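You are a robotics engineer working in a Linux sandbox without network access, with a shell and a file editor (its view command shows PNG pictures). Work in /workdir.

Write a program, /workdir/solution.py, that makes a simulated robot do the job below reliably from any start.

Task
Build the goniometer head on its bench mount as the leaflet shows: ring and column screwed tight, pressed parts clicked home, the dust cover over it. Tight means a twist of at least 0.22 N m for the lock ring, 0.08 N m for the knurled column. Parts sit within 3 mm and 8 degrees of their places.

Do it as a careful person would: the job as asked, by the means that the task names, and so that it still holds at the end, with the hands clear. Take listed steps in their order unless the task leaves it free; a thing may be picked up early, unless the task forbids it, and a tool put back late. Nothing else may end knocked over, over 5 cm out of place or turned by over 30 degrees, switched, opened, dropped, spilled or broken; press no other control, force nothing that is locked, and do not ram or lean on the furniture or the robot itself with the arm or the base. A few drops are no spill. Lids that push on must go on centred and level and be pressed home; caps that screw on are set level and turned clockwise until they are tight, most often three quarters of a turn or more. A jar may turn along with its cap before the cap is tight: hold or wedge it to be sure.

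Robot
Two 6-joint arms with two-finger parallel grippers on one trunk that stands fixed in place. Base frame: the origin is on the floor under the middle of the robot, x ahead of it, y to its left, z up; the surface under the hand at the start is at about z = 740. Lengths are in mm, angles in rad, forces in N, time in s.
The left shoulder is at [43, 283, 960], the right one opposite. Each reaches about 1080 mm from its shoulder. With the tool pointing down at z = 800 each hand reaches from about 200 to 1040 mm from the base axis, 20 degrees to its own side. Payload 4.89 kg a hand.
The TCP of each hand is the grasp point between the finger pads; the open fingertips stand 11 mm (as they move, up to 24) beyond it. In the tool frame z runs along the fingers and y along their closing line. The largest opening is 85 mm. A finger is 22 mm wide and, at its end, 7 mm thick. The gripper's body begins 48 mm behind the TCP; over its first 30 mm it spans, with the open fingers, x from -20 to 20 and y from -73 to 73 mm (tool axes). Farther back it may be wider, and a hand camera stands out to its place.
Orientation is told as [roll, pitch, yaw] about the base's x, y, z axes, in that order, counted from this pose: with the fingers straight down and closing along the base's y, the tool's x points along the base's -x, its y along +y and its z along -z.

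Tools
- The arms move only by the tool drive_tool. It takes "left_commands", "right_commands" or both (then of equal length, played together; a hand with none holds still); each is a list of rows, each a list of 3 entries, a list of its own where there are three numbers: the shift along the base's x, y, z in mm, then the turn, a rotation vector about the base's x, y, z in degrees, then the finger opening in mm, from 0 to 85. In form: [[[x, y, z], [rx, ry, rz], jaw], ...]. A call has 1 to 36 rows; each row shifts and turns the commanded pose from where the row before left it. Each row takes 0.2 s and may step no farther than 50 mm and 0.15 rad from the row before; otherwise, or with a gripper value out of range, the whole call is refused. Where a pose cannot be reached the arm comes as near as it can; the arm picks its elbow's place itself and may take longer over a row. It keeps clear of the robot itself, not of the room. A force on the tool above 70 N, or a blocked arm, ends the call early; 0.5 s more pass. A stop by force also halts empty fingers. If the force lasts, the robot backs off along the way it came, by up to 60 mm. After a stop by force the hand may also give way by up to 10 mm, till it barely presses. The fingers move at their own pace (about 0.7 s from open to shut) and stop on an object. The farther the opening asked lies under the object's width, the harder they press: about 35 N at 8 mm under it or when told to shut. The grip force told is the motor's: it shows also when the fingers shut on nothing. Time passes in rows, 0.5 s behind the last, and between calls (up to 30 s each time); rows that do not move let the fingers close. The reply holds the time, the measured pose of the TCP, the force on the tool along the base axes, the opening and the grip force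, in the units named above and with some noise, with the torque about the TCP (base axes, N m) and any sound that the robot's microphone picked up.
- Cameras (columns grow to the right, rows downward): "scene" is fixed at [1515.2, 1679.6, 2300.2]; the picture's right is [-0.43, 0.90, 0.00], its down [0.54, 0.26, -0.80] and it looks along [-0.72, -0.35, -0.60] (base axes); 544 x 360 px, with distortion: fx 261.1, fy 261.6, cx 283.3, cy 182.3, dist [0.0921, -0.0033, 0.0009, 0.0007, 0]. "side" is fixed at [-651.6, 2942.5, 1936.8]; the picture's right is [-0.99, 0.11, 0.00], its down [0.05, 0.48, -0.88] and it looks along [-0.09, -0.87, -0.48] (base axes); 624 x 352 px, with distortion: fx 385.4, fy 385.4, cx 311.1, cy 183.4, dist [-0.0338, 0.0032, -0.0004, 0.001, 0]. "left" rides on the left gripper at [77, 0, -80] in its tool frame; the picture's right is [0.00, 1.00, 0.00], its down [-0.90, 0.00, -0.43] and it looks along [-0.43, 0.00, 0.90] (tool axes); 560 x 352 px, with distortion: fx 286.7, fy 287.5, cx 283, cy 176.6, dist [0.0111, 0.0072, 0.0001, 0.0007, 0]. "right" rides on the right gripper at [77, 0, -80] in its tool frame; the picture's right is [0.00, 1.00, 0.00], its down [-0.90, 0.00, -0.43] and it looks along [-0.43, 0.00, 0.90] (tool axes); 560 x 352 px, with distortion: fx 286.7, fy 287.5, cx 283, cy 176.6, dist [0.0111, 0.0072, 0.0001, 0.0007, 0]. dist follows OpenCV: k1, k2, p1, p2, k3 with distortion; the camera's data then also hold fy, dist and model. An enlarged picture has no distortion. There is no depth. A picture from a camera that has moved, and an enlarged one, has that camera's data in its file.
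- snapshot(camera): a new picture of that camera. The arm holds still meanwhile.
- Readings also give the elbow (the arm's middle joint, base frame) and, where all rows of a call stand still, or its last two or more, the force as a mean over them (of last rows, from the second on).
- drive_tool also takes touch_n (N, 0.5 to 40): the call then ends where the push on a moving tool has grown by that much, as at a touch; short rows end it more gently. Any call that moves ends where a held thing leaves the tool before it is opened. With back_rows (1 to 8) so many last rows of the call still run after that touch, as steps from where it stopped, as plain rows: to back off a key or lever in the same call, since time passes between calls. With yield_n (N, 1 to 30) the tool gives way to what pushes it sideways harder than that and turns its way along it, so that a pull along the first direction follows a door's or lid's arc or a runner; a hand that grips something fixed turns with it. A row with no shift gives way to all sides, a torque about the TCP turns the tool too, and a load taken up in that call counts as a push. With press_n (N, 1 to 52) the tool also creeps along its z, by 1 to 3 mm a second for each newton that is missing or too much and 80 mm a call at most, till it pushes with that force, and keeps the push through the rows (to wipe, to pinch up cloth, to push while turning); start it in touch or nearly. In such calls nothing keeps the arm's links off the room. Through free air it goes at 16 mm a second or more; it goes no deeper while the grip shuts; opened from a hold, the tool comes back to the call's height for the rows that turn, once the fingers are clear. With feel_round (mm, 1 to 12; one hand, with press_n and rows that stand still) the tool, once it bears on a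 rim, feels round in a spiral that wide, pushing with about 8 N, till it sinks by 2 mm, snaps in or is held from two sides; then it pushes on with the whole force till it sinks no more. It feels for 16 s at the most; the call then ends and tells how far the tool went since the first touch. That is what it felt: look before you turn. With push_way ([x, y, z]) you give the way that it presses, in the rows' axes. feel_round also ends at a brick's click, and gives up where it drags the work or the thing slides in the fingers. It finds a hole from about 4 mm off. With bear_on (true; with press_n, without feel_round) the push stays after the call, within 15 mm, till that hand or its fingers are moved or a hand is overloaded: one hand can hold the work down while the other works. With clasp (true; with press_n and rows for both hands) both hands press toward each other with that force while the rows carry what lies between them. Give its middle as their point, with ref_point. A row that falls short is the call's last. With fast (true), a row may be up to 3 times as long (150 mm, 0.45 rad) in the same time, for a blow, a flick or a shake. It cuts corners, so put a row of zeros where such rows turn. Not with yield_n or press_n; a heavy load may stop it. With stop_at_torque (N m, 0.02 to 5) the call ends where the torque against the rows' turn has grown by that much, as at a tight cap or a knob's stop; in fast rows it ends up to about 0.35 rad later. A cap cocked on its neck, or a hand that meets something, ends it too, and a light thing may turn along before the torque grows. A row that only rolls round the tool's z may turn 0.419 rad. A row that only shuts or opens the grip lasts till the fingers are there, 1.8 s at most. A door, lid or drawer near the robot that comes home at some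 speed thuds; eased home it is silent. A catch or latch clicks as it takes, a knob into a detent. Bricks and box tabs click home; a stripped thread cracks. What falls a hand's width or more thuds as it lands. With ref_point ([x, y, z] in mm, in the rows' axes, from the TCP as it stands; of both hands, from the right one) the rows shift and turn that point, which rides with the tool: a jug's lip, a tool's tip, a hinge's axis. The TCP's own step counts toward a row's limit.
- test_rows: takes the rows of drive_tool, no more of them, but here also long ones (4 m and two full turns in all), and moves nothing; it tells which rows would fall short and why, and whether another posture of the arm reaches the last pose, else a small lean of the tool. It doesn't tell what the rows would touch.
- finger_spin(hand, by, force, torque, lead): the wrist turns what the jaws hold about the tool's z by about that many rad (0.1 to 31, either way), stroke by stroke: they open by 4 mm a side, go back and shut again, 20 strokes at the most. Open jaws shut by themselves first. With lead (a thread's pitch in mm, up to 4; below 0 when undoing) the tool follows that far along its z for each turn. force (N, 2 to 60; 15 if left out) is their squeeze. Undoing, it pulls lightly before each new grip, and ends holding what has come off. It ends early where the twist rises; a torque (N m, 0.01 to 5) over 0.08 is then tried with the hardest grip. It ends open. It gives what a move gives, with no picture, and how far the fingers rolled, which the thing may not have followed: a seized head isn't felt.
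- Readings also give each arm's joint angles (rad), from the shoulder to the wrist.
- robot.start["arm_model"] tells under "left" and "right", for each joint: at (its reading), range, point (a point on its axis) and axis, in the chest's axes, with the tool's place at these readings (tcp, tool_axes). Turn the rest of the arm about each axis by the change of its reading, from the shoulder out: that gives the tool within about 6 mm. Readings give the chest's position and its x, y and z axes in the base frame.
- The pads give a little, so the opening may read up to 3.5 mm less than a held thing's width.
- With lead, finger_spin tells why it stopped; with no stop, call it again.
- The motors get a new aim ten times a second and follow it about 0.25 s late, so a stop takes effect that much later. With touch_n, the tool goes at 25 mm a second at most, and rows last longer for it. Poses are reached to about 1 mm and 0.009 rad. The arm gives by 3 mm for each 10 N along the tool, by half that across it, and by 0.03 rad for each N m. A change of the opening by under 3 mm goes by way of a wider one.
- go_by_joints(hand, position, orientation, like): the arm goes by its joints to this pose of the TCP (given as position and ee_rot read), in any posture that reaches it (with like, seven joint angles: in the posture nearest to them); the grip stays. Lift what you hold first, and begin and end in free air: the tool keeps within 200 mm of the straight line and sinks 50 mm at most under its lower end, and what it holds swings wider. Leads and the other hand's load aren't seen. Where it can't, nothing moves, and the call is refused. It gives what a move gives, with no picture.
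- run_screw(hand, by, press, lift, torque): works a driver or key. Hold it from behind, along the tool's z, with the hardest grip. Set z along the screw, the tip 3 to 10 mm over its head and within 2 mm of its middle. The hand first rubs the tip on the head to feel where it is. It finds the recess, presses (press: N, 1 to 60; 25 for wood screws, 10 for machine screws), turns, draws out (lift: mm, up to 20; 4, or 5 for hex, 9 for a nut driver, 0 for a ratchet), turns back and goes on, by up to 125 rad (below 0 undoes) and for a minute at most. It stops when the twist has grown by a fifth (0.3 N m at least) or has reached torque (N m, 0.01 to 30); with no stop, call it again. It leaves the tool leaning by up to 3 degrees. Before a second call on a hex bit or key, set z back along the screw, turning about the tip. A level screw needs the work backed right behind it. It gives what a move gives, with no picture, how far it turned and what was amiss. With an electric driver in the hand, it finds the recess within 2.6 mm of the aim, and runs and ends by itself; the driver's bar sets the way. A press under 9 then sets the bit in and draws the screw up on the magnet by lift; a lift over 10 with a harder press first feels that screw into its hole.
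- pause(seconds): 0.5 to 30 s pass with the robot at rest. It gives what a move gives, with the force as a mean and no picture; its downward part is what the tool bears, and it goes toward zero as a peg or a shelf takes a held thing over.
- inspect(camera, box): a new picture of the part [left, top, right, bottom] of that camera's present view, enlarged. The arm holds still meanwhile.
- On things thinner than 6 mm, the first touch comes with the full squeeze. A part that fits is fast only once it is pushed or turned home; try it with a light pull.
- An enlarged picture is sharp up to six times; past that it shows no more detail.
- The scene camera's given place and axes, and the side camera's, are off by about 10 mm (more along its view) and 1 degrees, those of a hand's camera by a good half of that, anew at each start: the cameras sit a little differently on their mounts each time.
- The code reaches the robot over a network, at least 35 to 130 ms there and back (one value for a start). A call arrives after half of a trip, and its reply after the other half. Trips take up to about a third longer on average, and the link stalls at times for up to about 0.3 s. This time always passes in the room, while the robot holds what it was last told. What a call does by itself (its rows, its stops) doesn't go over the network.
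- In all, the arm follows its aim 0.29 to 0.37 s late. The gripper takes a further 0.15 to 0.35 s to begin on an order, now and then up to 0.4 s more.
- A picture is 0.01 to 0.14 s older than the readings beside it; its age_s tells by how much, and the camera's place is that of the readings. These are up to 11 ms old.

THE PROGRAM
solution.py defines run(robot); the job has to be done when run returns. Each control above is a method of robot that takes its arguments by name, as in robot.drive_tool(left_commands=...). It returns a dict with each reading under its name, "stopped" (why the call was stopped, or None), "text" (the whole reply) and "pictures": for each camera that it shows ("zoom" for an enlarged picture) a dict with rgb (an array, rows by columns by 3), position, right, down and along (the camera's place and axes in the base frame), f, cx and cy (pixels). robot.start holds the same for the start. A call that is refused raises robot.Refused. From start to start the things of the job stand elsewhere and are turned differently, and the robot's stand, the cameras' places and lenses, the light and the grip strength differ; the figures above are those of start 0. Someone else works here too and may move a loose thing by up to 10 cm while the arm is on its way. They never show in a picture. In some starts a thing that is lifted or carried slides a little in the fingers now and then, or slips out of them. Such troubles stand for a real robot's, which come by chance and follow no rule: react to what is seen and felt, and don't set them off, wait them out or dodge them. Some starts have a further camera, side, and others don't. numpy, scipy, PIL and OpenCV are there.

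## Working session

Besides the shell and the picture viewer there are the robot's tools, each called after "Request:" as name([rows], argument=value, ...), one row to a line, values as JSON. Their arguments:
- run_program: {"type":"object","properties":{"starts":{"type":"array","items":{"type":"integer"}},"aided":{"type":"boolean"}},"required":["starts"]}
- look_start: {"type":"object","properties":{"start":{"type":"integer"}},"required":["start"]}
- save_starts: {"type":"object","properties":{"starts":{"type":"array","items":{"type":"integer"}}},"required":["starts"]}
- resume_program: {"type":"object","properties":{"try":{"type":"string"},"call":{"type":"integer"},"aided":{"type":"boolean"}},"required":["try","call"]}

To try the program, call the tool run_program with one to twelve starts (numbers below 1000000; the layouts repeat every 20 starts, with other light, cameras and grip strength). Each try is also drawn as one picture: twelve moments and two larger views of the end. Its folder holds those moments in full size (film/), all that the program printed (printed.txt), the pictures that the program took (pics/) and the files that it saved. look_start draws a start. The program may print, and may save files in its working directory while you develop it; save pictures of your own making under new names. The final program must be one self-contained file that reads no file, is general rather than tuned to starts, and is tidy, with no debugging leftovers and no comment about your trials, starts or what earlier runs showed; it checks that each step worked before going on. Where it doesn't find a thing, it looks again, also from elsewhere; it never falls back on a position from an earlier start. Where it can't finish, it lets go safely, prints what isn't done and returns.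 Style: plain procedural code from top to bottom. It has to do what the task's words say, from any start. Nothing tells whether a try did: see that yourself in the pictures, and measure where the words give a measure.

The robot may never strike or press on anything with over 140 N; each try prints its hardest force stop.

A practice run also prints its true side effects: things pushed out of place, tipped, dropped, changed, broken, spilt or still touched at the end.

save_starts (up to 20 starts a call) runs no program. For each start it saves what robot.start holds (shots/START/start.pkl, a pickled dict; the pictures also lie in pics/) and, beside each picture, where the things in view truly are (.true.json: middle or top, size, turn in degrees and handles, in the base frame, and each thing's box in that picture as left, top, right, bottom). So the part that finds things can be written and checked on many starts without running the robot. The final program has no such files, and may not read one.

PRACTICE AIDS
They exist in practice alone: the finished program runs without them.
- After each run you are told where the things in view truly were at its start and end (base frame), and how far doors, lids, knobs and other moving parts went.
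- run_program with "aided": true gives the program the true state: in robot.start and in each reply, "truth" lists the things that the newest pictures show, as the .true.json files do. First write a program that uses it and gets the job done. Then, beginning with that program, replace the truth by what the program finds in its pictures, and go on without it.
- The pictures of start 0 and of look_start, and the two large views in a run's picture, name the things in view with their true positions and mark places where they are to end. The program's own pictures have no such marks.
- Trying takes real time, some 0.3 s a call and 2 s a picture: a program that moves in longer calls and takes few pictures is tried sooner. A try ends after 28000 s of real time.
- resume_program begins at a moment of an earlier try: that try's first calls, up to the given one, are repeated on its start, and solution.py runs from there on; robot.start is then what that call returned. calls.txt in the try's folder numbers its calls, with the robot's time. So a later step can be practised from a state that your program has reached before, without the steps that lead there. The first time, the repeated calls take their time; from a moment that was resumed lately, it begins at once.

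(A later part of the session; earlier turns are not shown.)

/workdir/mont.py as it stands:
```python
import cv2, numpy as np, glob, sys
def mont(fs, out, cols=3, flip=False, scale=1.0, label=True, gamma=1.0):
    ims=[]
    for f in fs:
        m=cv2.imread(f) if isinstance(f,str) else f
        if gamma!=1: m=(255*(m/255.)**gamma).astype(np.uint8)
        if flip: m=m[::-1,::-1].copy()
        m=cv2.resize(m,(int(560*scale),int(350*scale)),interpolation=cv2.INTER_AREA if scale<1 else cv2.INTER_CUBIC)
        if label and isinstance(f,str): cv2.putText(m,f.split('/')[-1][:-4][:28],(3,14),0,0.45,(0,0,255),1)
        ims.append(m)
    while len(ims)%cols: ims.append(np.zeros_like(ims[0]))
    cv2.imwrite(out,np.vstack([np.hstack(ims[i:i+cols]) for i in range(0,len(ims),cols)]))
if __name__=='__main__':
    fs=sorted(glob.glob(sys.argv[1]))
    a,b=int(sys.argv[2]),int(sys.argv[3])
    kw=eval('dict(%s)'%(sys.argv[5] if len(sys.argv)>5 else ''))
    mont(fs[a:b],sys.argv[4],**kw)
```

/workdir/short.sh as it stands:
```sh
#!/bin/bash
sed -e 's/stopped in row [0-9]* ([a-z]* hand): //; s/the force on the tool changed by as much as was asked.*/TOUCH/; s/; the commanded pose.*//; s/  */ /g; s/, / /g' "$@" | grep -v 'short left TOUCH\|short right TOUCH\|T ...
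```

```bash
cd /workdir; ./short.sh runs/012_start39/log.txt | cut -c1-150 | head -150
```

```text
grip base left 10.6 [720.8 38.1 779.7] [0.0 0.003 -1.518] F [-0.2 0.3 0.0] M [0.01 -0.06 -0.03] op 25.9 33.5 | 
 home_in 2 [-0.3 -0.21 0.7 ]
over t25.1 [ 0.36 0.27 8.3 0.11 -0.11 -0.1 ] F [-0.6 0.1 -0.8] M [-0.01 0.0 -0.02] op 25.9 33.9 | 
 touch t26.7 [-0.34 -0.03 0.1 0.11 -0.11 -0.1 ] F [0.2 0.2 0.1] M [-0.04 0.01 0.02] op 25.9 33.9 | 
 press12 t29.0 [-0.2 -0.09 -0. 0. 0. -0.1 ] F [-3.4 1.8 13.2] M [0.03 0.17 -0.02] op 25.9 33.9 | 
 unload t30.4 [-0.41 -0.13 0.1 0.11 -0.17 -0.1 ] F [2.1 0.3 0.5] M [0.03 -0.06 0.01] op 25.9 34.2 | 
 T head base [620.0 -30.0 795.0] [780.0 810.0] yaw -90.0 tilt 0 {}
grip ring left 44.5 [715.1 264.8 773.9] [0.005 -0.003 -0.007] F [-0.9 -0.2 0.1] M [0.04 -0.01 -0.03] op 49.5 33.5 | 
 home_in 5 [ 0.03 0.4 -0.2 ]
 touch t65.2 [-0.08 0.08 3.8 0.17 -0.12 -0.4 ] F [-0.1 -0.1 -1.7] M [-0.01 0.0 0.02] op 49.5 33.2 | TOUCH
 regrip t71.9 [ 0.25 -0.34 4.1 0.51 0.65 147.48] F [-2.5 -4.2 -0.6] M [0.03 0.0 0.01] op 49.7 33.9 | 
 fast -5.80 t75.5 [ 0.57 -0.05 3. 0.19 0.43 175.38] F [-3.3 1.0 2.6] M [0.03 -0.04 0.04] op 49.7 33.8 | 
 T lock ring [620.0 -30.0 786.0] [777.0 794.0] yaw 17.0 tilt 0 {}
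 regrip t80.4 [ 1.29 0.14 2.2 -0.15 -0.62 -175.21] F [-0.1 -0.7 -0.4] M [0.04 0.01 -0.01] op 50.1 33.7 | 
 fast -6.29 t81.4 [ 1.2 -0.43 2.1 0.24 0.36 156.59] F [4.2 0.4 0.2] M [-0.24 0.03 0.03] op 50.1 33.9 | left hand out of reach approached as far as the
 T lock ring [620.0 -30.0 785.0] [777.0 794.0] yaw -11.0 tilt 0 {}
 regrip t85.6 [ 0.35 0. 2.6 0.01 -0.74 156.59] F [0.3 6.7 2.2] M [0.22 0.0 0.0] op 49.9 33.7 | 
 fast -6.29 t86.5 [ 0.35 0. 2.6 0.01 -0.74 156.59] F [1.1 5.9 1.3] M [0.21 0.01 0.01] op 49.9 33.1 | left hand out of reach approached as far as the a
 T lock ring [620.0 -30.0 785.0] [777.0 794.0] yaw -11.0 tilt 0 {}
 regrip t91.0 [ 0.08 -0.03 3.4 -0.04 -0.97 156.59] F [1.4 3.1 2.0] M [-0.01 0.05 -0.01] op 50.1 33.4 | 
 fast -6.29 t91.9 [ 0.08 -0.03 3.4 -0.04 -0.97 156.59] F [1.7 2.9 2.1] M [-0.01 0.07 -0.03] op 50.1 33.1 | left hand out of reach approached as far as
 T lock ring [620.0 -30.0 785.0] [777.0 794.0] yaw -12.0 tilt 0 {}
 regrip t96.4 [ 0.02 0.27 3.6 -0.11 -1.28 156.07] F [-0.8 3.5 3.3] M [-0.01 0.04 -0.02] op 49.9 33.4 | 
 fast -6.29 t97.2 [ 0.02 0.27 3.6 -0.11 -1.28 156.07] F [2.8 3.3 2.0] M [-0.02 0.04 -0.01] op 49.9 33.6 | left hand out of reach approached as far as 
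 T lock ring [620.0 -30.0 785.0] [777.0 794.0] yaw -12.0 tilt 0 {}
 regrip t101.7 [ -0.05 0.04 4.41 -0.16 -1.52 156.18] F [0.0 3.2 0.5] M [-0.04 -0.02 -0.01] op 50.0 34.0 | 
 fast -6.29 t102.5 [ -0.05 0.04 4.41 -0.16 -1.52 156.18] F [1.6 3.8 2.2] M [-0.04 0.04 -0.02] op 50.0 33.3 | left hand out of reach approached as far 
 T lock ring [620.0 -30.0 785.0] [777.0 794.0] yaw -12.0 tilt 0 {}
 regrip t107.0 [ -0.21 0.13 4.61 -0.22 -1.83 156.18] F [0.0 2.9 1.2] M [-0.01 0.01 0.02] op 49.8 33.1 | 
 fast -6.29 t107.8 [ -0.21 0.03 4.61 -0.22 -1.83 156.18] F [2.0 2.9 -0.5] M [0.0 0.0 0.01] op 49.8 33.4 | left hand out of reach approached as far as 
 T lock ring [620.0 -30.0 785.0] [777.0 794.0] yaw -12.0 tilt 0 {}
 regrip t111.8 [ -0.08 -0.13 5.51 -0.5 -2.34 155.89] F [3.9 6.0 2.2] M [-0.07 0.03 -0.02] op 50.1 33.9 | 
 fast -6.29 t112.7 [ -0.08 -0.23 5.51 -0.5 -2.34 155.89] F [2.9 9.2 2.2] M [-0.07 0.07 -0.04] op 50.1 33.8 | left hand out of reach approached as far 
 T lock ring [620.0 -30.0 785.0] [777.0 794.0] yaw -12.0 tilt 0 {}
 tight 155.71222768222742 [-0.05 0.0 -0.03]
 tight 155.71222768222742 [0.0 0.01 0.01]
 tight 155.240448225944 [0.01 0.03 0.0]
 tight 155.23613209985504 [0.02 -0.01 -0.01]
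 tight 154.89623214585887 [-0.02 -0.03 0.0]
 tight 154.89562378260413 [0.01 -0.02 0.05]
 tight 154.535924550569 [0.03 0.03 0.03]
 tight 154.54352602177045 [0.02 0.02 -0.01]
 tight 154.53724679670214 [0.01 0.05 -0.03]
 tight 154.17853012278485 [0.01 -0.01 -0.02]
 tight 154.11363764733142 [0.06 0.01 0.01]
 tight 153.82661146180124 [0.03 -0.02 0.0]
 tight 153.54008989122494 [-0.06 -0.05 -0.02]
 tight 153.53304662554183 [0.0 0.0 -0.03]
 T lock ring [612.0 -45.0 786.0] [777.0 795.0] yaw -15.0 tilt 1 {}
 short left None [609.2 -48.8 989.3] [620.85 188.8 990. ]
grip rail left 179.7 [621.0 189.1 772.0] [0.0 -0.005 -0.597] F [0.7 0.0 0.2] M [-0.01 -0.02 -0.01] op 29.9 33.9 | 
 T head base [612.0 -45.0 795.0] [780.0 810.0] yaw -91.0 tilt 0 {}
 home_in 5 [0.3 0.48 0.5 ]
 touch t199.6 [ 0.21 -0. 2.2 0.4 0.23 -0.42] F [-0.1 1.2 -1.1] M [0.08 0.03 0.0] op 29.9 33.9 | heard: snap TOUCH
 press18 t201.8 [ 0.11 -0.33 1.4 0.11 -0. -0.42] F [-3.9 0.9 18.4] M [0.03 0.12 0.02] op 29.9 33.7 | 
 unload t203.3 [-0.27 -0.03 1.4 0.11 -0.06 -0.42] F [1.8 -1.5 -0.1] M [-0.08 -0.08 0.01] op 29.9 33.8 | 
 T rail plate [612.0 -41.0 811.0] [804.0 818.0] yaw -91.0 tilt 0 {}
grip lower left 218.2 [510.7 217.3 769.2] [-0.01 -0.002 -0.799] F [-1.2 0.3 3.3] M [0.02 -0.03 0.01] op 50.1 33.7 | 
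 T head base [612.0 -45.0 795.0] [780.0 810.0] yaw -91.0 tilt 0 {}
 home_in 5 [-0.23 0.38 -0.12]
 touch t239.3 [ 0.41 -0.05 1.02 0.29 0.06 0.21] F [0.2 -0.2 0.5] M [-0.03 0.0 0.0] op 50.1 33.2 | TOUCH
on t240.7 [ 0.41 33.05 1.02 0.29 0.06 0.21] F [0.0 -0.2 0.4] M [0.01 -0.01 -0.01] op 50.1 33.1 | 
in t243.2 [ 0.92 -0.89 1.73 0.69 0. 0.32] F [1.2 5.1 -0.8] M [0.23 -0.04 0.03] op 50.1 33.8 | 
 unload t244.6 [ 0.96 -0.93 1.84 0.57 -0.11 0.32] F [1.1 3.0 -1.3] M [0.12 -0.07 0.02] op 50.1 34.0 | 
 unload t246.1 [ 0.76 -0.7 1.73 0.4 -0.11 0.27] F [2.4 1.5 1.1] M [0.08 -0.05 -0.01] op 50.1 34.2 | 
 unload t247.5 [ 1.12 -0.96 1.72 0.52 0. 0.27] F [0.5 1.8 -0.6] M [0.14 -0.01 0.05] op 50.1 33.7 | 
 T lower slide [608.0 -45.0 821.0] [811.0 830.0] yaw -91.0 tilt 0 {}
grip pin left 259.2 [498.4 -104.6 782.7] [0.002 0.002 0.002] F [-0.1 -1.1 -0.8] M [0.0 0.0 0.01] op 11.7 34.1 | 
 T head base [612.0 -45.0 795.0] [780.0 810.0] yaw -91.0 tilt 0 {}
 home_in 1 [ 0.35 0.01 -0.39]
over t270.0 [-0.23 0.48 9.41 0.17 0.29 -0.02] F [0.5 0.1 -0.1] M [-0.03 -0.01 0.0] op 11.7 33.4 | 
 touch t271.6 [ 0.08 -0.21 5.01 0.17 0.29 -0.02] F [0.1 0.2 -0.4] M [0.0 0.02 -0.02] op 11.7 33.3 | TOUCH
 press14 t273.9 [ 0.01 -0.96 0.02 0.11 0.4 -0.02] F [-3.1 1.3 12.3] M [0.06 0.1 -0.03] op 11.7 33.7 | heard: snap
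 unload t275.3 [-0.01 -0.74 0.21 0. 0.29 -0.02] F [1.0 0.4 2.5] M [0.01 -0.05 0.02] op 11.7 34.0 | 
 T lower slide [609.0 -45.0 821.0] [811.0 830.0] yaw -92.0 tilt 0 {}
 T stop pin [613.0 -24.0 820.0] [805.0 835.0] yaw 14.0 tilt 0 {}
 T stop pin [541.0 -97.0 763.0] [748.0 778.0] yaw -38.0 tilt 0 {}
grip upper left 287.7 [582.1 -142.3 779.2] [0.009 0.005 1.096] F [-13.4 8.2 32.7] M [0.27 0.88 -0.11] op 29.9 33.8 | 
 T head base [612.0 -45.0 795.0] [780.0 810.0] yaw -92.0 tilt 0 {}
 home_in 5 [-0.41 -0.04 3.55]
 touch t306.8 [-0.63 -0.49 -0.37 0. 0.11 -0.01] F [-0.2 -0.4 1.9] M [0.0 -0.04 -0.01] op 29.9 33.1 | TOUCH
on t308.3 [-33.73 -0.39 -0.37 0. 0.11 -0.01] F [0.6 0.5 1.4] M [-0.03 -0.03 -0.02] op 29.9 34.0 | 
in t309.7 [-28.54 0.04 0.31 -0.06 0.69 -0.18] F [-0.7 -0.5 0.5] M [-0.02 0.1 -0.04] op 29.9 33.5 | TOUCH
in t315.5 [-17.84 0.34 -0.68 -0.12 0.69 0.28] F [-0.5 -1.0 0.4] M [0.05 -0.01 0.02] op 30.3 33.5 | 
 T upper slide [596.0 -44.0 833.0] [823.0 843.0] yaw 88.0 tilt 0 {}
 T stop pin [613.0 -23.0 820.0] [805.0 835.0] yaw 14.0 tilt 0 {}
 T stop pin [542.0 -97.0 763.0] [748.0 778.0] yaw -38.0 tilt 0 {}
grip pin left 325.1 [537.1 -97.0 790.6] [0.0 -0.004 0.007] F [-0.3 -0.1 -0.8] M [0.01 0.0 0.02] op 12.0 33.6 | 
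 T head base [613.0 -45.0 795.0] [780.0 810.0] yaw -92.0 tilt 0 {}
 home_in 2 [-0.11 -0.18 -1.08]
over t336.4 [ 0.28 0.02 10.1 -0.23 -0.23 -0.01] F [-4.7 -2.5 24.1] M [-0.05 -0.02 -0.04] op 11.5 33.9 | 
 touch t337.7 [-0.52 1.21 9.15 0.17 0.4 0.11] F [-1.1 0.6 3.5] M [0.06 -0.01 0.0] op 11.5 33.9 | TOUCH
 press14 t355.0 [-0.83 -0.71 7.54 0.52 0.51 -0.81] F [-0.4 1.7 7.1] M [0.09 -0.01 -0.01] op 11.5 33.2 | the left tool went since the first touch: [-0.
 unload t356.4 [-0.76 -0.82 7.85 -0. 0.4 0.11] F [0.3 -0.3 1.0] M [0.0 -0.01 0.01] op 11.5 33.6 | 
 T upper slide [601.0 -45.0 833.0] [823.0 843.0] yaw 91.0 tilt 0 {}
 T stop pin [613.0 -24.0 820.0] [805.0 835.0] yaw 15.0 tilt 0 {}
 T stop pin [541.0 -39.0 754.0] [746.0 762.0] yaw -84.0 tilt 90 {}
grip column right 372.6 [690.1 -292.7 786.0] [0.005 0.007 0.0] F [-0.4 -0.9 1.3] M [0.02 -0.05 0.03] op 22.0 34.0 | 
 T upper slide [601.0 -45.0 833.0] [823.0 843.0] yaw 91.0 tilt 0 {}
 home_in 5 [ 0.23 -0.2 0.8 ]
over t388.2 [-0.42 0.28 10.2 0.11 0.29 -0.11] F [1.0 0.5 -0.1] M [0.01 0.01 0.02] op 22.0 33.3 | 
 touch t390.0 [-0.12 0.68 4.6 0.11 0.29 -0.11] F [0.8 -0.5 0.7] M [-0.03 0.02 0.03] op 22.0 33.7 | TOUCH
 dn t391.4 [-0.12 0.35 4.5 0.23 0.29 -0.12] F [-0.5 1.3 1.4] M [0.08 0.04 0.02] op 22.0 34.1 | 
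 dn t392.9 [-0.02 0.45 4.5 0.23 0.29 -0.12] F [-1.3 -0.3 4.6] M [0.09 0.07 0.0] op 22.0 34.2 | 
 regrip t398.5 [ -0.21 -0.07 2.2 0.3 -0.58 -170.91] F [0.2 0.9 -0.5] M [-0.01 0.0 0.01] op 22.1 34.4 | 
 fast 5.80 t402.2 [ 0.06 0.47 1.3 0.21 0.07 -143.3 ] F [0.5 0.2 0.0] M [-0.02 -0.05 0.0] op 22.1 33.4 | 
 T knurled column [601.0 -45.0 853.0] [838.0 868.0] yaw 57.0 tilt 0 {}
 regrip t408.4 [ -0.49 0.32 1. -0.03 0.34 -170.91] F [-0.2 0.1 0.2] M [0.01 0.0 -0.03] op 22.0 34.2 | 
 fast 11.60 t412.1 [ -0.41 0.79 0.2 0.29 0.1 -143.12] F [0.4 0.0 1.1] M [0.03 0.0 0.02] op 22.0 33.5 | 
 T knurled column [600.0 -45.0 852.0] [837.0 867.0] yaw 86.0 tilt 0 {}
 regrip t419.1 [ -0.78 0.65 -0.8 -0.01 0.17 -170.91] F [0.1 -0.5 0.4] M [0.02 -0.01 0.01] op 21.3 33.7 | 
 fast 17.39 t422.8 [ -0.52 0.56 -1.8 0.5 0.17 -143.12] F [-0.5 0.4 -0.3] M [0.03 0.02 -0.02] op 21.3 33.5 | 
 T knurled column [600.0 -44.0 851.0] [836.0 867.0] yaw 114.0 tilt 1 {}
 regrip t429.0 [ -0.28 0.21 -1.6 0.38 -0.4 -171.03] F [0.4 0.4 -0.6] M [-0.02 -0.04 -0.02] op 21.5 34.3 | 
 fast 23.20 t432.6 [ -0.01 0.41 -2.5 0.62 -0.19 -143.47] F [-0.7 0.2 2.4] M [-0.06 0.0 0.01] op 21.5 33.9 | 
 T knurled column [601.0 -45.0 850.0] [835.0 866.0] yaw 142.0 tilt 0 {}
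 regrip t438.9 [ -0.74 0.62 -3.6 0.03 -0.34 -170.91] F [-0.2 -0.1 0.8] M [0.01 0.02 -0.01] op 21.7 33.8 | 
 fast 25.01 t440.7 [-0.26 -0.37 -3.6 0.05 0.13 85.03] F [-0.1 -3.5 -0.3] M [-0.14 0.02 -0.06] op 21.7 34.1 | the torque grew by the amount asked
 T knurled column [601.0 -46.0 850.0] [835.0 865.0] yaw 37.0 tilt 0 {}
 tight 82.2767516750569 [0.01 0.01 0.02] 
 tight 79.1254870167077 [0.0 -0.02 0.02] 
 T rail plate [613.0 -41.0 811.0] [804.0 818.0] yaw -90.0 tilt 0 {}
 T knurled column [601.0 -45.0 850.0] [835.0 865.0] yaw 31.0 tilt 0 {}
 tight 76.20348093859332 [0.0 0.03 -0.03] 
 tight 73.10950278145732 [0.01 -0.01 0.06] 
 tight 70.18740459899935 [0.04 0.05 0.02] 
 tight 67.3228013927069 [0.13 0.1 0.06] 
 T rail plate [613.0 -42.0 812.0] [804.0 819.0] yaw -94.0 tilt 1 {}
 T knurled column [601.0 -44.0 850.0] [835.0 866.0] yaw 20.0 tilt 1 {}
 tight 64.51502527489123 [0.18 0.17 0.13] 
 tight 61.36373200105517 [0.16 0.17 0.17] 
 tight 58.384273317902824 [0.13 0.16 0.14] 
 tight 55.290575800537546 [0.12 0.12 0.11] 
 T rail plate [613.0 -41.0 811.0] [804.0 819.0] yaw -95.0 tilt 1 {}
 T knurled column [601.0 -43.0 850.0] [835.0 866.0] yaw 17.0 tilt 1 {}
 tight 52.540385651260046 [0.14 0.12 0.15] 
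 tight 49.503326612228136 [0.17 0.2 0.18] 
 tight 46.58165512639839 [0.22 0.25 0.22] 
 tight 43.83165686144707 [0.27 0.23 0.28] 
 T rail plate [613.0 -41.0 811.0] [804.0 819.0] yaw -96.0 tilt 1 {}
 T knurled column [602.0 -43.0 850.0] [835.0 866.0] yaw 16.0 tilt 1 {}
grip cup right 503.1 [768.2 -53.4 774.7] [-0.004 0.001 -0.016] F [0.5 0.6 0.4] M [-0.01 -0.01 0.01] op 17.8 33.5 | 
 T knurled column [601.0 -44.0 850.0] [835.0 865.0] yaw 22.0 tilt 0 {}
 home_in 5 [ 0.46 -0.4 -0.8 ]
over t518.3 [-0.49 0.3 9.8 -0.23 0.06 -0.92] F [-0.7 0.3 -0.3] M [0.01 0.0 0.01] op 17.8 34.0 | 
 touch t520.0 [ 0.01 -0.3 4.6 -0.23 0.06 -0.92] F [-0.1 0.2 0.5] M [-0.01 0.03 0.0] op 17.8 33.9 | TOUCH
 dn t521.5 [-0.09 -0.3 4.8 -0.23 0.06 -0.92] F [0.0 0.0 0.4] M [0.02 -0.02 0.01] op 17.8 33.8 | 
 dn t522.9 [-0.09 -0.2 2.9 -0.23 0.06 -0.92] F [0.1 0.8 -0.9] M [0.03 0.01 0.01] op 17.8 34.0 | 
 dn t524.4 [-0.09 -0. 2.1 -0.23 0.06 -0.92] F [-0.7 -0.1 0.3] M [-0.01 0.01 -0.03] op 17.8 33.9 | 
 dn t525.8 [-0.09 -0. 2.1 -0.23 0.06 -0.92] F [0.3 0.0 -0.9] M [0.04 0.01 -0.02] op 17.8 33.9 | 
```

```bash
cd /workdir && ./short.sh runs/012_start39/log.txt | tail -n +151 | cut -c1-135; tail -2 runs/012_start39/log.txt; for k in 59 79; do echo == $k;  ./short.sh runs/012_start$k/log.txt | sed -n '/grip upper/,/grip cup/p' | grep -v 'home_in\|T head\|regrip' | cut -c1-200 | cut -d'M' -f1,2 ; done | cut -c1-170
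```

```text
 dn t527.3 [-0.06 0.15 0.3 -0.11 0. -0.92] F [1.0 1.1 0.7] M [0.07 -0.05 -0.04] op 17.8 34.1 | heard: snap
 dn t528.8 [-0.07 0.1 0.2 -0.23 0. -0.92] F [0.7 -0.2 2.2] M [0.02 -0.03 0.0] op 17.8 33.5 | 
 dn t530.2 [ 0.03 0.2 0.2 -0.23 0. -0.92] F [-0.9 0.2 4.6] M [0.03 0.01 -0.02] op 17.8 33.4 | 
 dn t531.7 [ 0.03 0.2 0.2 -0.23 0. -0.92] F [-0.9 -0.1 6.9] M [0.03 0.02 0.01] op 17.8 34.1 | 
 dn t533.1 [ 0.13 0.3 0.2 -0.23 0. -0.92] F [-1.4 -0.9 9.0] M [0.02 0.05 0.01] op 17.8 34.0 | 
 dn t534.6 [ 0.23 0.4 0.1 -0.23 0. -0.92] F [-1.7 -1.3 10.2] M [0.0 0.02 0.01] op 17.8 33.5 | 
 dn t536.1 [ 0.49 0.52 0.1 -0.17 -0.11 -0.92] F [-1.6 -1.2 12.5] M [-0.04 0.06 0.02] op 17.8 34.0 | 
 dn t537.5 [ 0.32 0.62 0.1 -0.17 -0.17 -0.92] F [-1.0 -1.3 14.2] M [0.03 0.01 -0.01] op 17.8 33.5 | 
 dn t539.0 [ 0.44 0.4 -0. -0. -0.23 -0.92] F [-1.9 0.0 17.3] M [0.02 0.02 -0.02] op 17.8 33.8 | 
 dn t540.4 [ 0.67 0.55 -0.6 -0.12 -0.29 -0.92] F [-1.1 -1.0 17.4] M [-0.01 0.05 0.0] op 17.8 34.3 | 
 dn t541.9 [ 0.87 0.49 -1.3 -0.23 -0.28 -0.92] F [-1.7 0.0 16.8] M [-0.02 0.04 -0.03] op 17.8 34.0 | 
 dn t543.3 [ 1.17 0.4 -2.5 -0. -0.29 -0.92] F [-1.5 0.8 18.0] M [0.0 0.04 0.0] op 17.8 34.0 | 
 dn t544.8 [ 1.27 0.62 -2.5 -0.17 -0.29 -0.86] F [-1.6 -0.9 19.3] M [-0.02 0.04 -0.01] op 17.8 33.8 | 
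 unload t546.3 [ 0.24 0.05 -2.4 -0.12 -0.23 -0.86] F [0.8 0.1 2.4] M [0.06 -0.11 -0.02] op 17.8 33.6 | 
 T pin cup [601.0 -44.0 866.0] [859.0 873.0] yaw 122.0 tilt 0 {}
grip sample right 556.9 [569.3 -280.0 790.9] [-0.002 0.002 0.002] F [0.6 -0.1 0.0] M [-0.02 0.02 -0.01] op 12.5 34.1 | 
 T pin cup [601.0 -44.0 866.0] [859.0 873.0] yaw 122.0 tilt 0 {}
 home_in 5 [ 0.24 0.2 -0.6 ]
over t572.3 [-0.3 -0.26 3.6 -0.11 0.11 0.11] F [-0.6 0.2 0.3] M [0.05 -0.02 0.0] op 12.5 34.0 | 
 touch t574.2 [-0.6 0.1 -3.8 -0. 0.11 0.11] F [-0.6 0.6 -0.2] M [0.02 0.0 -0.01] op 12.0 33.8 | TOUCH
 dn t575.6 [-0.54 0.2 -3.8 0. 0. 0.11] F [0.4 0.2 2.2] M [0.03 0.0 0.02] op 12.0 33.6 | 
 dn t577.1 [-0.54 0.2 -3.9 0. 0. 0.11] F [0.4 -0.1 2.2] M [0.0 0.02 0.0] op 12.0 33.4 | 
 dn t578.5 [-0.44 0.3 -3.9 0. 0. 0.11] F [-0.6 0.4 4.1] M [0.03 -0.05 0.01] op 12.0 34.2 | 
 dn t580.0 [-0.14 0.2 -4.8 0. 0. 0.11] F [-1.3 -0.3 6.2] M [0.03 -0.02 0.0] op 12.0 34.0 | 
 dn t581.5 [ 0.02 0.1 -5. 0. -0.11 0.11] F [-0.2 -0.8 8.8] M [0.03 -0.02 -0.01] op 12.0 33.6 | 
 dn t582.9 [ 0.22 0.2 -5. 0. -0.11 0.11] F [-2.0 -0.9 11.9] M [0.02 0.05 -0.02] op 12.0 33.8 | 
 dn t584.3 [ 0.32 0.2 -5. 0. -0.11 0.11] F [-0.9 -0.6 12.1] M [-0.01 0.03 0.05] op 12.0 33.5 | 
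 unload t585.9 [-0.6 -0.06 -4.9 -0.11 0.11 0.11] F [0.2 -0.3 0.1] M [0.02 -0.01 -0.02] op 12.0 33.6 | 
up t587.3 [-0.6 0. -3.8 -0. 0.11 0.11] F [-0.2 -0.4 0.2] M [0.01 0.0 0.05] op 12.0 33.9 | 
up t588.8 [-0.5 -0.16 -1.9 -0.11 0.11 0.11] F [0.3 -0.1 0.1] M [-0.01 -0.03 -0.03] op 12.0 34.1 | 
dn t590.2 [-0.34 0. -4.7 0. 0. 0.11] F [0.5 -0.4 0.5] M [0.04 -0.03 0.01] op 12.0 33.8 | 
 T orange sample pin [601.0 -44.0 880.0] [869.0 891.0] yaw -90.0 tilt 0 {}
 T pin cup [601.0 -44.0 866.0] [859.0 873.0] yaw 123.0 tilt 0 {}
{'stopped': None 'text': 'right hand would fall short: row 1 2 (row 1: joint 3 at its end (1 is at the shoulder); short by 158.0 mm and
{'stopped': None 'text': 'every row is in reach' 'every row is in reach': '' 'truth': [{'name': 'head base' 'centre': [613.0 -45.0 795.
{'stopped': None, 'text': 'right hand would fall short: row 1, 2 (row 1: joint 3 at its end (1 is at the shoulder); short by 158.0 mm and 0.0 rad; no clear posture reaches the last pose from here)', 'right hand would fall short': 'row 1, 2 (row 1: joint 3 at its end (1 is at the shoulder); short by 158.0 mm and 0.0 rad; no clear posture reaches the last pose from here)', 'truth': [{'name': 'head base', 'centre': [613.0, -45.0, 795.0], 'size': [36.0, 36.0, 30.0], 'yaw': -95.0, 'tilt': 0, 'foot_top_z': [780.0, 810.0]}, {'name': 'lower slide', 'centre': [609.0, -45.0, 821.0], 'size': [30.0, 50.0, 19.0], 'yaw': -95.0, 'tilt': 0, 'foot_top_z': [811.0, 830.0]}, {'name': 'upper slide', 'centre': [601.0, -44.0, 833.0], 'size': [30.0, 30.0, 20.0], 'yaw': 83.0, 'tilt': 0, 'foot_top_z': [823.0, 843.0]}, {'name': 'orange sample pin', 'centre': [601.0, -44.0, 880.0], 'size': [12.0, 12.0, 22.0], 'yaw': -90.0, 'tilt': 0, 'foot_top_z': [869.0, 891.0]}, {'name': 'dust cover', 'centre': [728.0, -173.0, 828.0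], 'size': [78.0, 78.0, 160.0], 'yaw': 118.0, 'tilt': 0, 'foot_top_z': [748.0, 908.0]}, {'name': 'lock ring', 'centre': [613.0, -45.0, 785.0], 'size': [50.0, 50.0, 17.0], 'yaw': -16.0, 'tilt': 0, 'foot_top_z': [777.0, 794.0]}, {'name': 'rail plate', 'centre': [613.0, -41.0, 811.0], 'size': [50.0, 30.0, 14.0], 'yaw': -95.0, 'tilt': 0, 'foot_top_z': [804.0, 818.0]}, {'name': 'stop pin', 'centre': [615.0, -24.0, 820.0], 'size': [12.0, 12.0, 30.0], 'yaw': 11.0, 'tilt': 0, 'foot_top_z': [805.0, 835.0]}, {'name': 'stop pin', 'centre': [541.0, -39.0, 754.0], 'size': [12.0, 12.0, 30.0], 'yaw': -84.0, 'tilt': 90, 'foot_top_z': [746.0, 762.0]}, {'name': 'knurled column', 'centre': [601.0, -44.0, 850.0], 'size': [22.0, 22.0, 30.0], 'yaw': 24.0, 'tilt': 0, 'foot_top_z': [835.0, 865.0]}, {'name': 'pin cup', 'centre': [601.0, -44.0, 866.0], 'size': [18.0, 18.0, 14.0], 'yaw': 123.0, 'tilt': 0, 'foot_top_z': [859.0, 873.0]}, {'name': 'bench mount', 'centre': [613.0, -45.0, 767.0], 'size': [110.0, 110.0, 38.0], 'yaw': -92.0, 'tilt': 0, 'foot_top_z': [748.0, 786.0]}, {'name': 'goniometer head board', 'centre': [640.0, -31.0, 752.0], 'size': [620.0, 260.0, 24.0], 'yaw': -90.0, 'tilt': 0, 'foot_top_z': [740.0, 764.0]}, {'name': 'goniometer head leaflet', 'centre': [904.0, -48.0, 873.0], 'size': [420.0, 193.0, 265.0], 'yaw': -92.0, 'tilt': 0, 'foot_top_z': [740.0, 1005.0]}, {'name': 'teal t-shirt', 'centre': [379.0, 722.0, 764.0], 'corners': [[276.0, 683.0, 750.0], [406.0, 615.0, 760.0], [463.0, 731.0, 774.0], [310.0, 836.0, 753.0]], 'top_z': 798.0}, {'name': 'laundry basket', 'centre': [485.0, 725.0, 785.0], 'size': [450.0, 300.0, 90.0], 'yaw': 0.0, 'tilt': 0, 'foot_top_z': [740.0, 830.0]}], 'pictures': {}}
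{'stopped': None, 'text': 'every row is in reach', 'every row is in reach': '', 'truth': [{'name': 'head base', 'centre': [613.0, -45.0, 795.0], 'size': [36.0, 36.0, 30.0], 'yaw': -95.0, 'tilt': 0, 'foot_top_z': [780.0, 810.0]}, {'name': 'lower slide', 'centre': [609.0, -45.0, 821.0], 'size': [30.0, 50.0, 19.0], 'yaw': -95.0, 'tilt': 0, 'foot_top_z': [811.0, 830.0]}, {'name': 'upper slide', 'centre': [601.0, -44.0, 833.0], 'size': [30.0, 30.0, 20.0], 'yaw': 83.0, 'tilt': 0, 'foot_top_z': [823.0, 843.0]}, {'name': 'orange sample pin', 'centre': [601.0, -44.0, 880.0], 'size': [12.0, 12.0, 22.0], 'yaw': -90.0, 'tilt': 0, 'foot_top_z': [869.0, 891.0]}, {'name': 'dust cover', 'centre': [728.0, -173.0, 828.0], 'size': [78.0, 78.0, 160.0], 'yaw': 118.0, 'tilt': 0, 'foot_top_z': [748.0, 908.0]}, {'name': 'lock ring', 'centre': [613.0, -45.0, 785.0], 'size': [50.0, 50.0, 17.0], 'yaw': -16.0, 'tilt': 0, 'foot_top_z': [777.0, 794.0]}, {'name': 'rail plate', 'centre': [613.0, -41.0, 811.0], 'size': [50.0, 30.0, 14.0], 'yaw': -95.0, 'tilt': 0, 'foot_top_z': [804.0, 818.0]}, {'name': 'stop pin', 'centre': [615.0, -24.0, 820.0], 'size': [12.0, 12.0, 30.0], 'yaw': 11.0, 'tilt': 0, 'foot_top_z': [805.0, 835.0]}, {'name': 'stop pin', 'centre': [541.0, -39.0, 754.0], 'size': [12.0, 12.0, 30.0], 'yaw': -84.0, 'tilt': 90, 'foot_top_z': [746.0, 762.0]}, {'name': 'knurled column', 'centre': [601.0, -44.0, 850.0], 'size': [22.0, 22.0, 30.0], 'yaw': 24.0, 'tilt': 0, 'foot_top_z': [835.0, 865.0]}, {'name': 'pin cup', 'centre': [601.0, -44.0, 866.0], 'size': [18.0, 18.0, 14.0], 'yaw': 123.0, 'tilt': 0, 'foot_top_z': [859.0, 873.0]}, {'name': 'bench mount', 'centre': [613.0, -45.0, 767.0], 'size': [110.0, 110.0, 38.0], 'yaw': -92.0, 'tilt': 0, 'foot_top_z': [748.0, 786.0]}, {'name': 'goniometer head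 board', 'centre': [640.0, -31.0, 752.0], 'size': [620.0, 260.0, 24.0], 'yaw': -90.0, 'tilt': 0, 'foot_top_z': [740.0, 764.0]}, {'name': 'goniometer head leaflet', 'centre': [904.0, -48.0, 873.0], 'size': [420.0, 193.0, 265.0], 'yaw': -92.0, 'tilt': 0, 'foot_top_z': [740.0, 1005.0]}, {'name': 'teal t-shirt', 'centre': [379.0, 722.0, 764.0], 'corners': [[276.0, 683.0, 750.0], [406.0, 615.0, 760.0], [463.0, 731.0, 774.0], [310.0, 836.0, 753.0]], 'top_z': 798.0}, {'name': 'laundry basket', 'centre': [485.0, 725.0, 785.0], 'size': [450.0, 300.0, 90.0], 'yaw': 0.0, 'tilt': 0, 'foot_top_z': [740.0, 830.0]}], 'pictures': {}}
== 59
grip upper left 299.3 [580.9 -140.9 779.1] [0.019 0.0 1.096] F [-15.7 9.0 32.3] M [0.35 0.9 -0.11] op 29.8 21.7 | 
 touch t311.8 [ 0.2 0.6 0.57 -0.4 -0.23 -0.3 ] F [-1.0 -0.7 0.7] M [0.01 -0.03 0.0] op 29.8 21.8 | TOUCH
on t313.4 [-32.97 0.71 0.77 -0.4 0.29 -0.3 ] F [0.7 0.7 0.8] M [-0.02 0.01 0.0] op 29.8 21.7 | 
in t315.7 [-10.92 0.95 1.77 -0.23 0.29 -0.18] F [1.1 0.0 2.3] M [0.04 -0.03 0.0] op 29.8 22.1 | TOUCH
in t322.0 [-1.25 1.09 -0.24 -0.29 0.52 -0.3 ] F [-3.3 0.9 1.4] M [0.02 0.1 0.01] op 30.2 21.9 | 
 unload t323.6 [-1.04 1.04 -0.14 -0.29 0.52 -0.18] F [-1.2 -0.5 1.1] M [-0.02 0.1 0.05] op 30.2 21.6 | 
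 T upper slide [613.0 -43.0 833.0] [823.0 843.0] yaw 84.0 tilt 0 {}
 T stop pin [615.0 -22.0 820.0] [805.0 835.0] yaw 10.0 tilt 1 {}
 T stop pin [542.0 -97.0 763.0] [748.0 778.0] yaw -38.0 tilt 0 {}
grip pin left 336.3 [537.2 -96.0 790.5] [-0.003 0.0 0.002] F [-0.4 0.0 -0.5] M [-0.02 0.01 0.02] op 12.0 21.8 | 
over t352.5 [-1.37 -0.41 9.59 -0.29 0.11 0.13] F [0.0 0.2 -0.2] M [0.01 -0.04 0.03] op 12.0 22.2 | 
 touch t354.2 [-1.06 -1.68 6.19 -0.29 0.11 0.13] F [0.2 0.2 0.8] M [0.01 0.0 0.02] op 12.0 21.8 | TOUCH
 press14 t360.0 [ 0.65 0.25 0.13 -0.4 -0.4 0.13] F [0.7 1.0 1.4] M [0.0 -0.1 0.0] op 12.0 21.8 | the left tool went since the first touch: [1.4 2.1 -5.7] heard: snap it s
 T upper slide [613.0 -43.0 833.0] [823.0 843.0] yaw 85.0 tilt 0 {}
 T stop pin [615.0 -22.0 820.0] [805.0 835.0] yaw 10.0 tilt 1 {}
 T stop pin [592.0 -41.0 832.0] [817.0 847.0] yaw -42.0 tilt 1 {}
grip column right 376.8 [689.2 -292.7 785.6] [-0.002 0.0 0.0] F [0.0 -0.2 -0.8] M [0.0 -0.03 -0.02] op 21.6 21.7 | 
 T upper slide [613.0 -43.0 833.0] [823.0 843.0] yaw 85.0 tilt 0 {}
over t391.3 [-0.3 -0.08 9.9 -0.11 0. 0. ] F [-0.5 -0.2 -0.6] M [-0.02 0.01 0.0] op 21.6 21.7 | 
 touch t393.0 [ 0.6 0.32 3.5 -0.11 0. 0. ] F [-0.4 -0.1 0.3] M [0.01 -0.03 -0.01] op 21.6 21.6 | TOUCH
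 dn t394.6 [ 0.6 -0.02 3.4 0.11 0. 0. ] F [-0.4 1.5 3.6] M [0.01 0.02 0.02] op 21.6 22.1 | 
 fast 5.80 t404.1 [ -0.83 -0.73 0.9 0.12 -0.36 -143.18] F [-0.6 -0.7 0.2] M [0.02 -0.01 0.02] op 22.0 21.8 | 
 T knurled column [613.0 -43.0 853.0] [838.0 868.0] yaw 60.0 tilt 0 {}
 fast 11.59 t415.2 [ -0.79 -0.82 -0.5 -0.05 0.14 -143.3 ] F [-0.5 0.0 0.5] M [0.04 -0.01 0.01] op 21.6 22.0 | 
 T knurled column [613.0 -43.0 852.0] [837.0 868.0] yaw 89.0 tilt 1 {}
 fast 17.40 t425.6 [ -1.42 -0.89 -1.3 -0.1 -0.43 -143.58] F [-0.6 -2.0 4.0] M [-0.06 0.04 0.02] op 21.5 22.2 | 
 T knurled column [614.0 -42.0 852.0] [836.0 867.0] yaw 117.0 tilt 1 {}
 fast 23.20 t436.5 [ -0.7 -0.43 -3.9 -0.14 -0.05 -142.9 ] F [-2.6 0.4 0.0] M [0.01 0.11 0.05] op 21.9 21.8 | 
 T knurled column [613.0 -43.0 851.0] [836.0 866.0] yaw 153.0 tilt 0 {}
 fast 25.24 t445.1 [-0.47 1.03 -4.39 0.46 -0.12 72.19] F [-1.1 0.9 0.8] M [-0.03 0.03 -0.1] op 21.6 22.3 | the torque grew by the amount asked
 T knurled column [612.0 -44.0 850.0] [835.0 865.0] yaw 44.0 tilt 0 {}
 tight 72.70855618350242 [0.02 0.0 0.03] 
 tight 69.61461976998534 [-0.03 -0.01 0.02] 
 T rail plate [613.0 -40.0 811.0] [804.0 818.0] yaw -88.0 tilt 0 {}
 T knurled column [612.0 -44.0 850.0] [835.0 865.0] yaw 39.0 tilt 0 {}
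 tight 66.69262163346428 [0.01 0.03 0.0] 
 tight 63.42687182848403 [-0.01 0.04 0.02] 
 tight 60.619457004151776 [0.06 0.06 0.05] 
 tight 57.697398556046046 [0.15 0.12 0.15] 
 T rail plate [613.0 -39.0 811.0] [804.0 818.0] yaw -95.0 tilt 0 {}
 T knurled column [612.0 -43.0 850.0] [835.0 865.0] yaw 27.0 tilt 0 {}
 tight 55.119111461842834 [0.21 0.21 0.2] 
 tight 52.08267962155063 [0.21 0.21 0.22] 
 tight 48.702040509428045 [0.2 0.22 0.2] 
 tight 46.12375276032251 [0.14 0.19 0.22] 
 T rail plate [613.0 -39.0 811.0] [804.0 819.0] yaw -96.0 tilt 0 {}
 T knurled column [612.0 -43.0 851.0] [835.0 866.0] yaw 24.0 tilt 0 {}
 tight 42.80062608887629 [0.18 0.19 0.14] 
 tight 39.82193312426491 [0.14 0.18 0.09] 
 tight 36.669495521962894 [0.13 0.16 0.13] 
 tight 33.804713737567695 [0.2 0.21 0.19] 
 T rail plate [613.0 -39.0 811.0] [804.0 818.0] yaw -96.0 tilt 0 {}
 T knurled column [612.0 -43.0 850.0] [835.0 865.0] yaw 24.0 tilt 0 {}
grip cup right 518.1 [768.1 -54.1 774.6] [0.0 0.002 0.002] F [0.2 0.0 -0.2] M [0.01 0.0 0.0] op 17.5 21.3 | 
== 79
grip upper left 304.3 [582.4 -142.9 778.9] [0.014 0.007 1.094] F [-12.0 6.9 31.3] M [0.17 0.92 -0.11] op 29.9 41.1 | 
 touch t317.6 [ 0.1 0.13 0.84 -0.63 0.11 0.11] F [-0.5 -0.9 0.5] M [0.0 -0.03 -0.04] op 29.9 41.0 | TOUCH
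on t319.0 [-33.7 0.43 0.4 -0.57 0.29 0.11] F [0.1 -0.3 2.7] M [0.03 -0.02 -0.01] op 29.9 40.4 | 
in t321.2 [-12.31 2.02 1.72 -0.69 0.23 0.11] F [0.5 0.1 2.5] M [0.01 -0.04 -0.01] op 29.9 40.4 | TOUCH
in t327.2 [-1.95 0.69 0.38 -0.63 0.8 0.23] F [0.2 1.2 0.8] M [0.07 0.0 0.04] op 30.2 40.9 | 
 T upper slide [613.0 -45.0 833.0] [823.0 843.0] yaw 85.0 tilt 0 {}
 T stop pin [614.0 -23.0 820.0] [805.0 835.0] yaw 13.0 tilt 0 {}
 T stop pin [541.0 -97.0 763.0] [748.0 778.0] yaw -38.0 tilt 0 {}
grip pin left 339.6 [536.2 -96.9 791.3] [-0.002 -0.003 -0.003] F [-0.2 0.2 -0.7] M [0.0 0.03 0.03] op 11.8 40.1 | 
over t355.0 [-0.08 -0.35 8.51 -0.23 -0.23 0.13] F [0.0 0.3 -0.4] M [0.01 0.01 -0.05] op 11.8 41.1 | 
 touch t356.6 [-0.62 0.33 4.21 -0.23 -0.23 0.13] F [-0.4 -1.3 -0.2] M [0.0 0.0 0.06] op 11.8 40.6 | TOUCH
 press14 t359.4 [-0.57 -0.12 0.02 -0.29 -0.4 0.13] F [0.1 0.5 1.8] M [0.01 -0.04 0.03] op 11.8 41.0 | the left tool went since the first touch: [0.2 -0.1 -2.9] heard: sna
 T upper slide [613.0 -45.0 833.0] [823.0 843.0] yaw 87.0 tilt 0 {}
 T stop pin [614.0 -23.0 820.0] [805.0 835.0] yaw 13.0 tilt 0 {}
 T stop pin [591.0 -44.0 832.0] [817.0 847.0] yaw -41.0 tilt 1 {}
grip column right 375.3 [690.1 -294.2 785.7] [-0.002 0.0 0.0] F [0.3 0.0 -0.4] M [-0.06 0.0 0.0] op 22.2 41.2 | 
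 T upper slide [613.0 -45.0 833.0] [823.0 843.0] yaw 87.0 tilt 0 {}
over t385.1 [ 0.2 0.34 11.5 0.06 0. 0. ] F [-0.1 0.5 -0.8] M [0.0 0.0 0.0] op 22.2 40.9 | 
 touch t386.9 [-0.4 0.34 4.7 0.06 0. 0. ] F [-0.1 0.2 -0.3] M [-0.01 -0.03 0.01] op 22.2 41.0 | TOUCH
 dn t388.4 [-0.62 0.45 4.6 -0.23 -0.11 -0. ] F [1.8 -1.5 3.4] M [-0.14 -0.06 0.0] op 22.2 41.2 | 
 fast 5.80 t397.3 [ -1.48 1.49 2.7 0.41 -0.03 -143.58] F [2.5 0.2 3.3] M [0.04 -0.12 0.02] op 22.2 40.7 | 
 T knurled column [611.0 -44.0 853.0] [838.0 868.0] yaw 57.0 tilt 0 {}
 fast 11.60 t408.2 [ -0.47 1.42 0.2 0.19 -0.1 -143.18] F [0.9 0.4 3.2] M [0.02 0.0 0.03] op 22.1 40.7 | 
 T knurled column [612.0 -44.0 852.0] [837.0 867.0] yaw 85.0 tilt 0 {}
 fast 17.40 t418.7 [ -1.52 1.59 -0.5 0.14 0.05 -143.41] F [0.6 -0.9 3.1] M [-0.04 -0.04 0.03] op 21.9 40.9 | 
 T knurled column [612.0 -43.0 851.0] [836.0 867.0] yaw 113.0 tilt 1 {}
 fast 22.79 t429.5 [ -2.12 1.72 -1.2 -0.26 0.17 -120.09] F [0.2 0.1 2.3] M [0.0 0.05 0.0] op 21.7 41.4 | the torque grew by the amount asked
 T knurled column [611.0 -43.0 851.0] [836.0 867.0] yaw 165.0 tilt 0 {}
 tight -122.5556873506466 [0.07 -0.01 0.0] 
 tight -125.36322545820306 [0.05 0.03 -0.01] 
 T rail plate [612.0 -40.0 811.0] [804.0 819.0] yaw -94.0 tilt 1 {}
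 T knurled column [611.0 -43.0 851.0] [836.0 867.0] yaw 159.0 tilt 0 {}
 tight -128.2851988893609 [0.02 0.01 0.05] 
 tight -131.4936941057353 [0.05 0.03 0.03] 
 tight -134.6447372562024 [0.05 0.09 0.06] 
 tight -137.33728810550733 [0.08 0.07 0.09] 
 T rail plate [612.0 -40.0 811.0] [804.0 819.0] yaw -94.0 tilt 2 {}
 T knurled column [612.0 -43.0 851.0] [836.0 866.0] yaw 147.0 tilt 0 {}
 tight -140.20275407846373 [0.11 0.09 0.09] 
 tight -143.4112507330941 [0.04 0.06 0.08] 
 tight -146.3906482953883 [0.06 0.04 0.04] 
 tight -149.5991596167956 [0.02 0.04 0.03] 
 T rail plate [612.0 -40.0 811.0] [804.0 819.0] yaw -94.0 tilt 1 {}
 T knurled column [612.0 -43.0 851.0] [836.0 866.0] yaw 135.0 tilt 0 {}
 tight -152.5785867949114 [0.02 0.01 0.03] 
 tight -152.57846264723185 [0.07 0.02 0.02] 
 tight -153.0938332424216 [-0.03 -0.03 0.02] 
 tight -153.0890367575144 [0.04 0.01 -0.01] 
 T rail plate [613.0 -42.0 812.0] [804.0 820.0] yaw -94.0 tilt 2 {}
 T knurled column [613.0 -47.0 852.0] [837.0 867.0] yaw 131.0 tilt 0 {}
grip cup right 498.2 [768.1 -54.0 773.7] [0.004 0.004 -0.007] F [0.4 -0.1 0.9] M [-0.03 -0.02 0.01] op 17.6 40.7 | 
```

```bash
cd /workdir && python3 mont.py 'runs/012_start79/pics/*zoom.png' 0 99 v/a.png "cols=4,flip=True,scale=0.7"
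```

```text
(no output)
```

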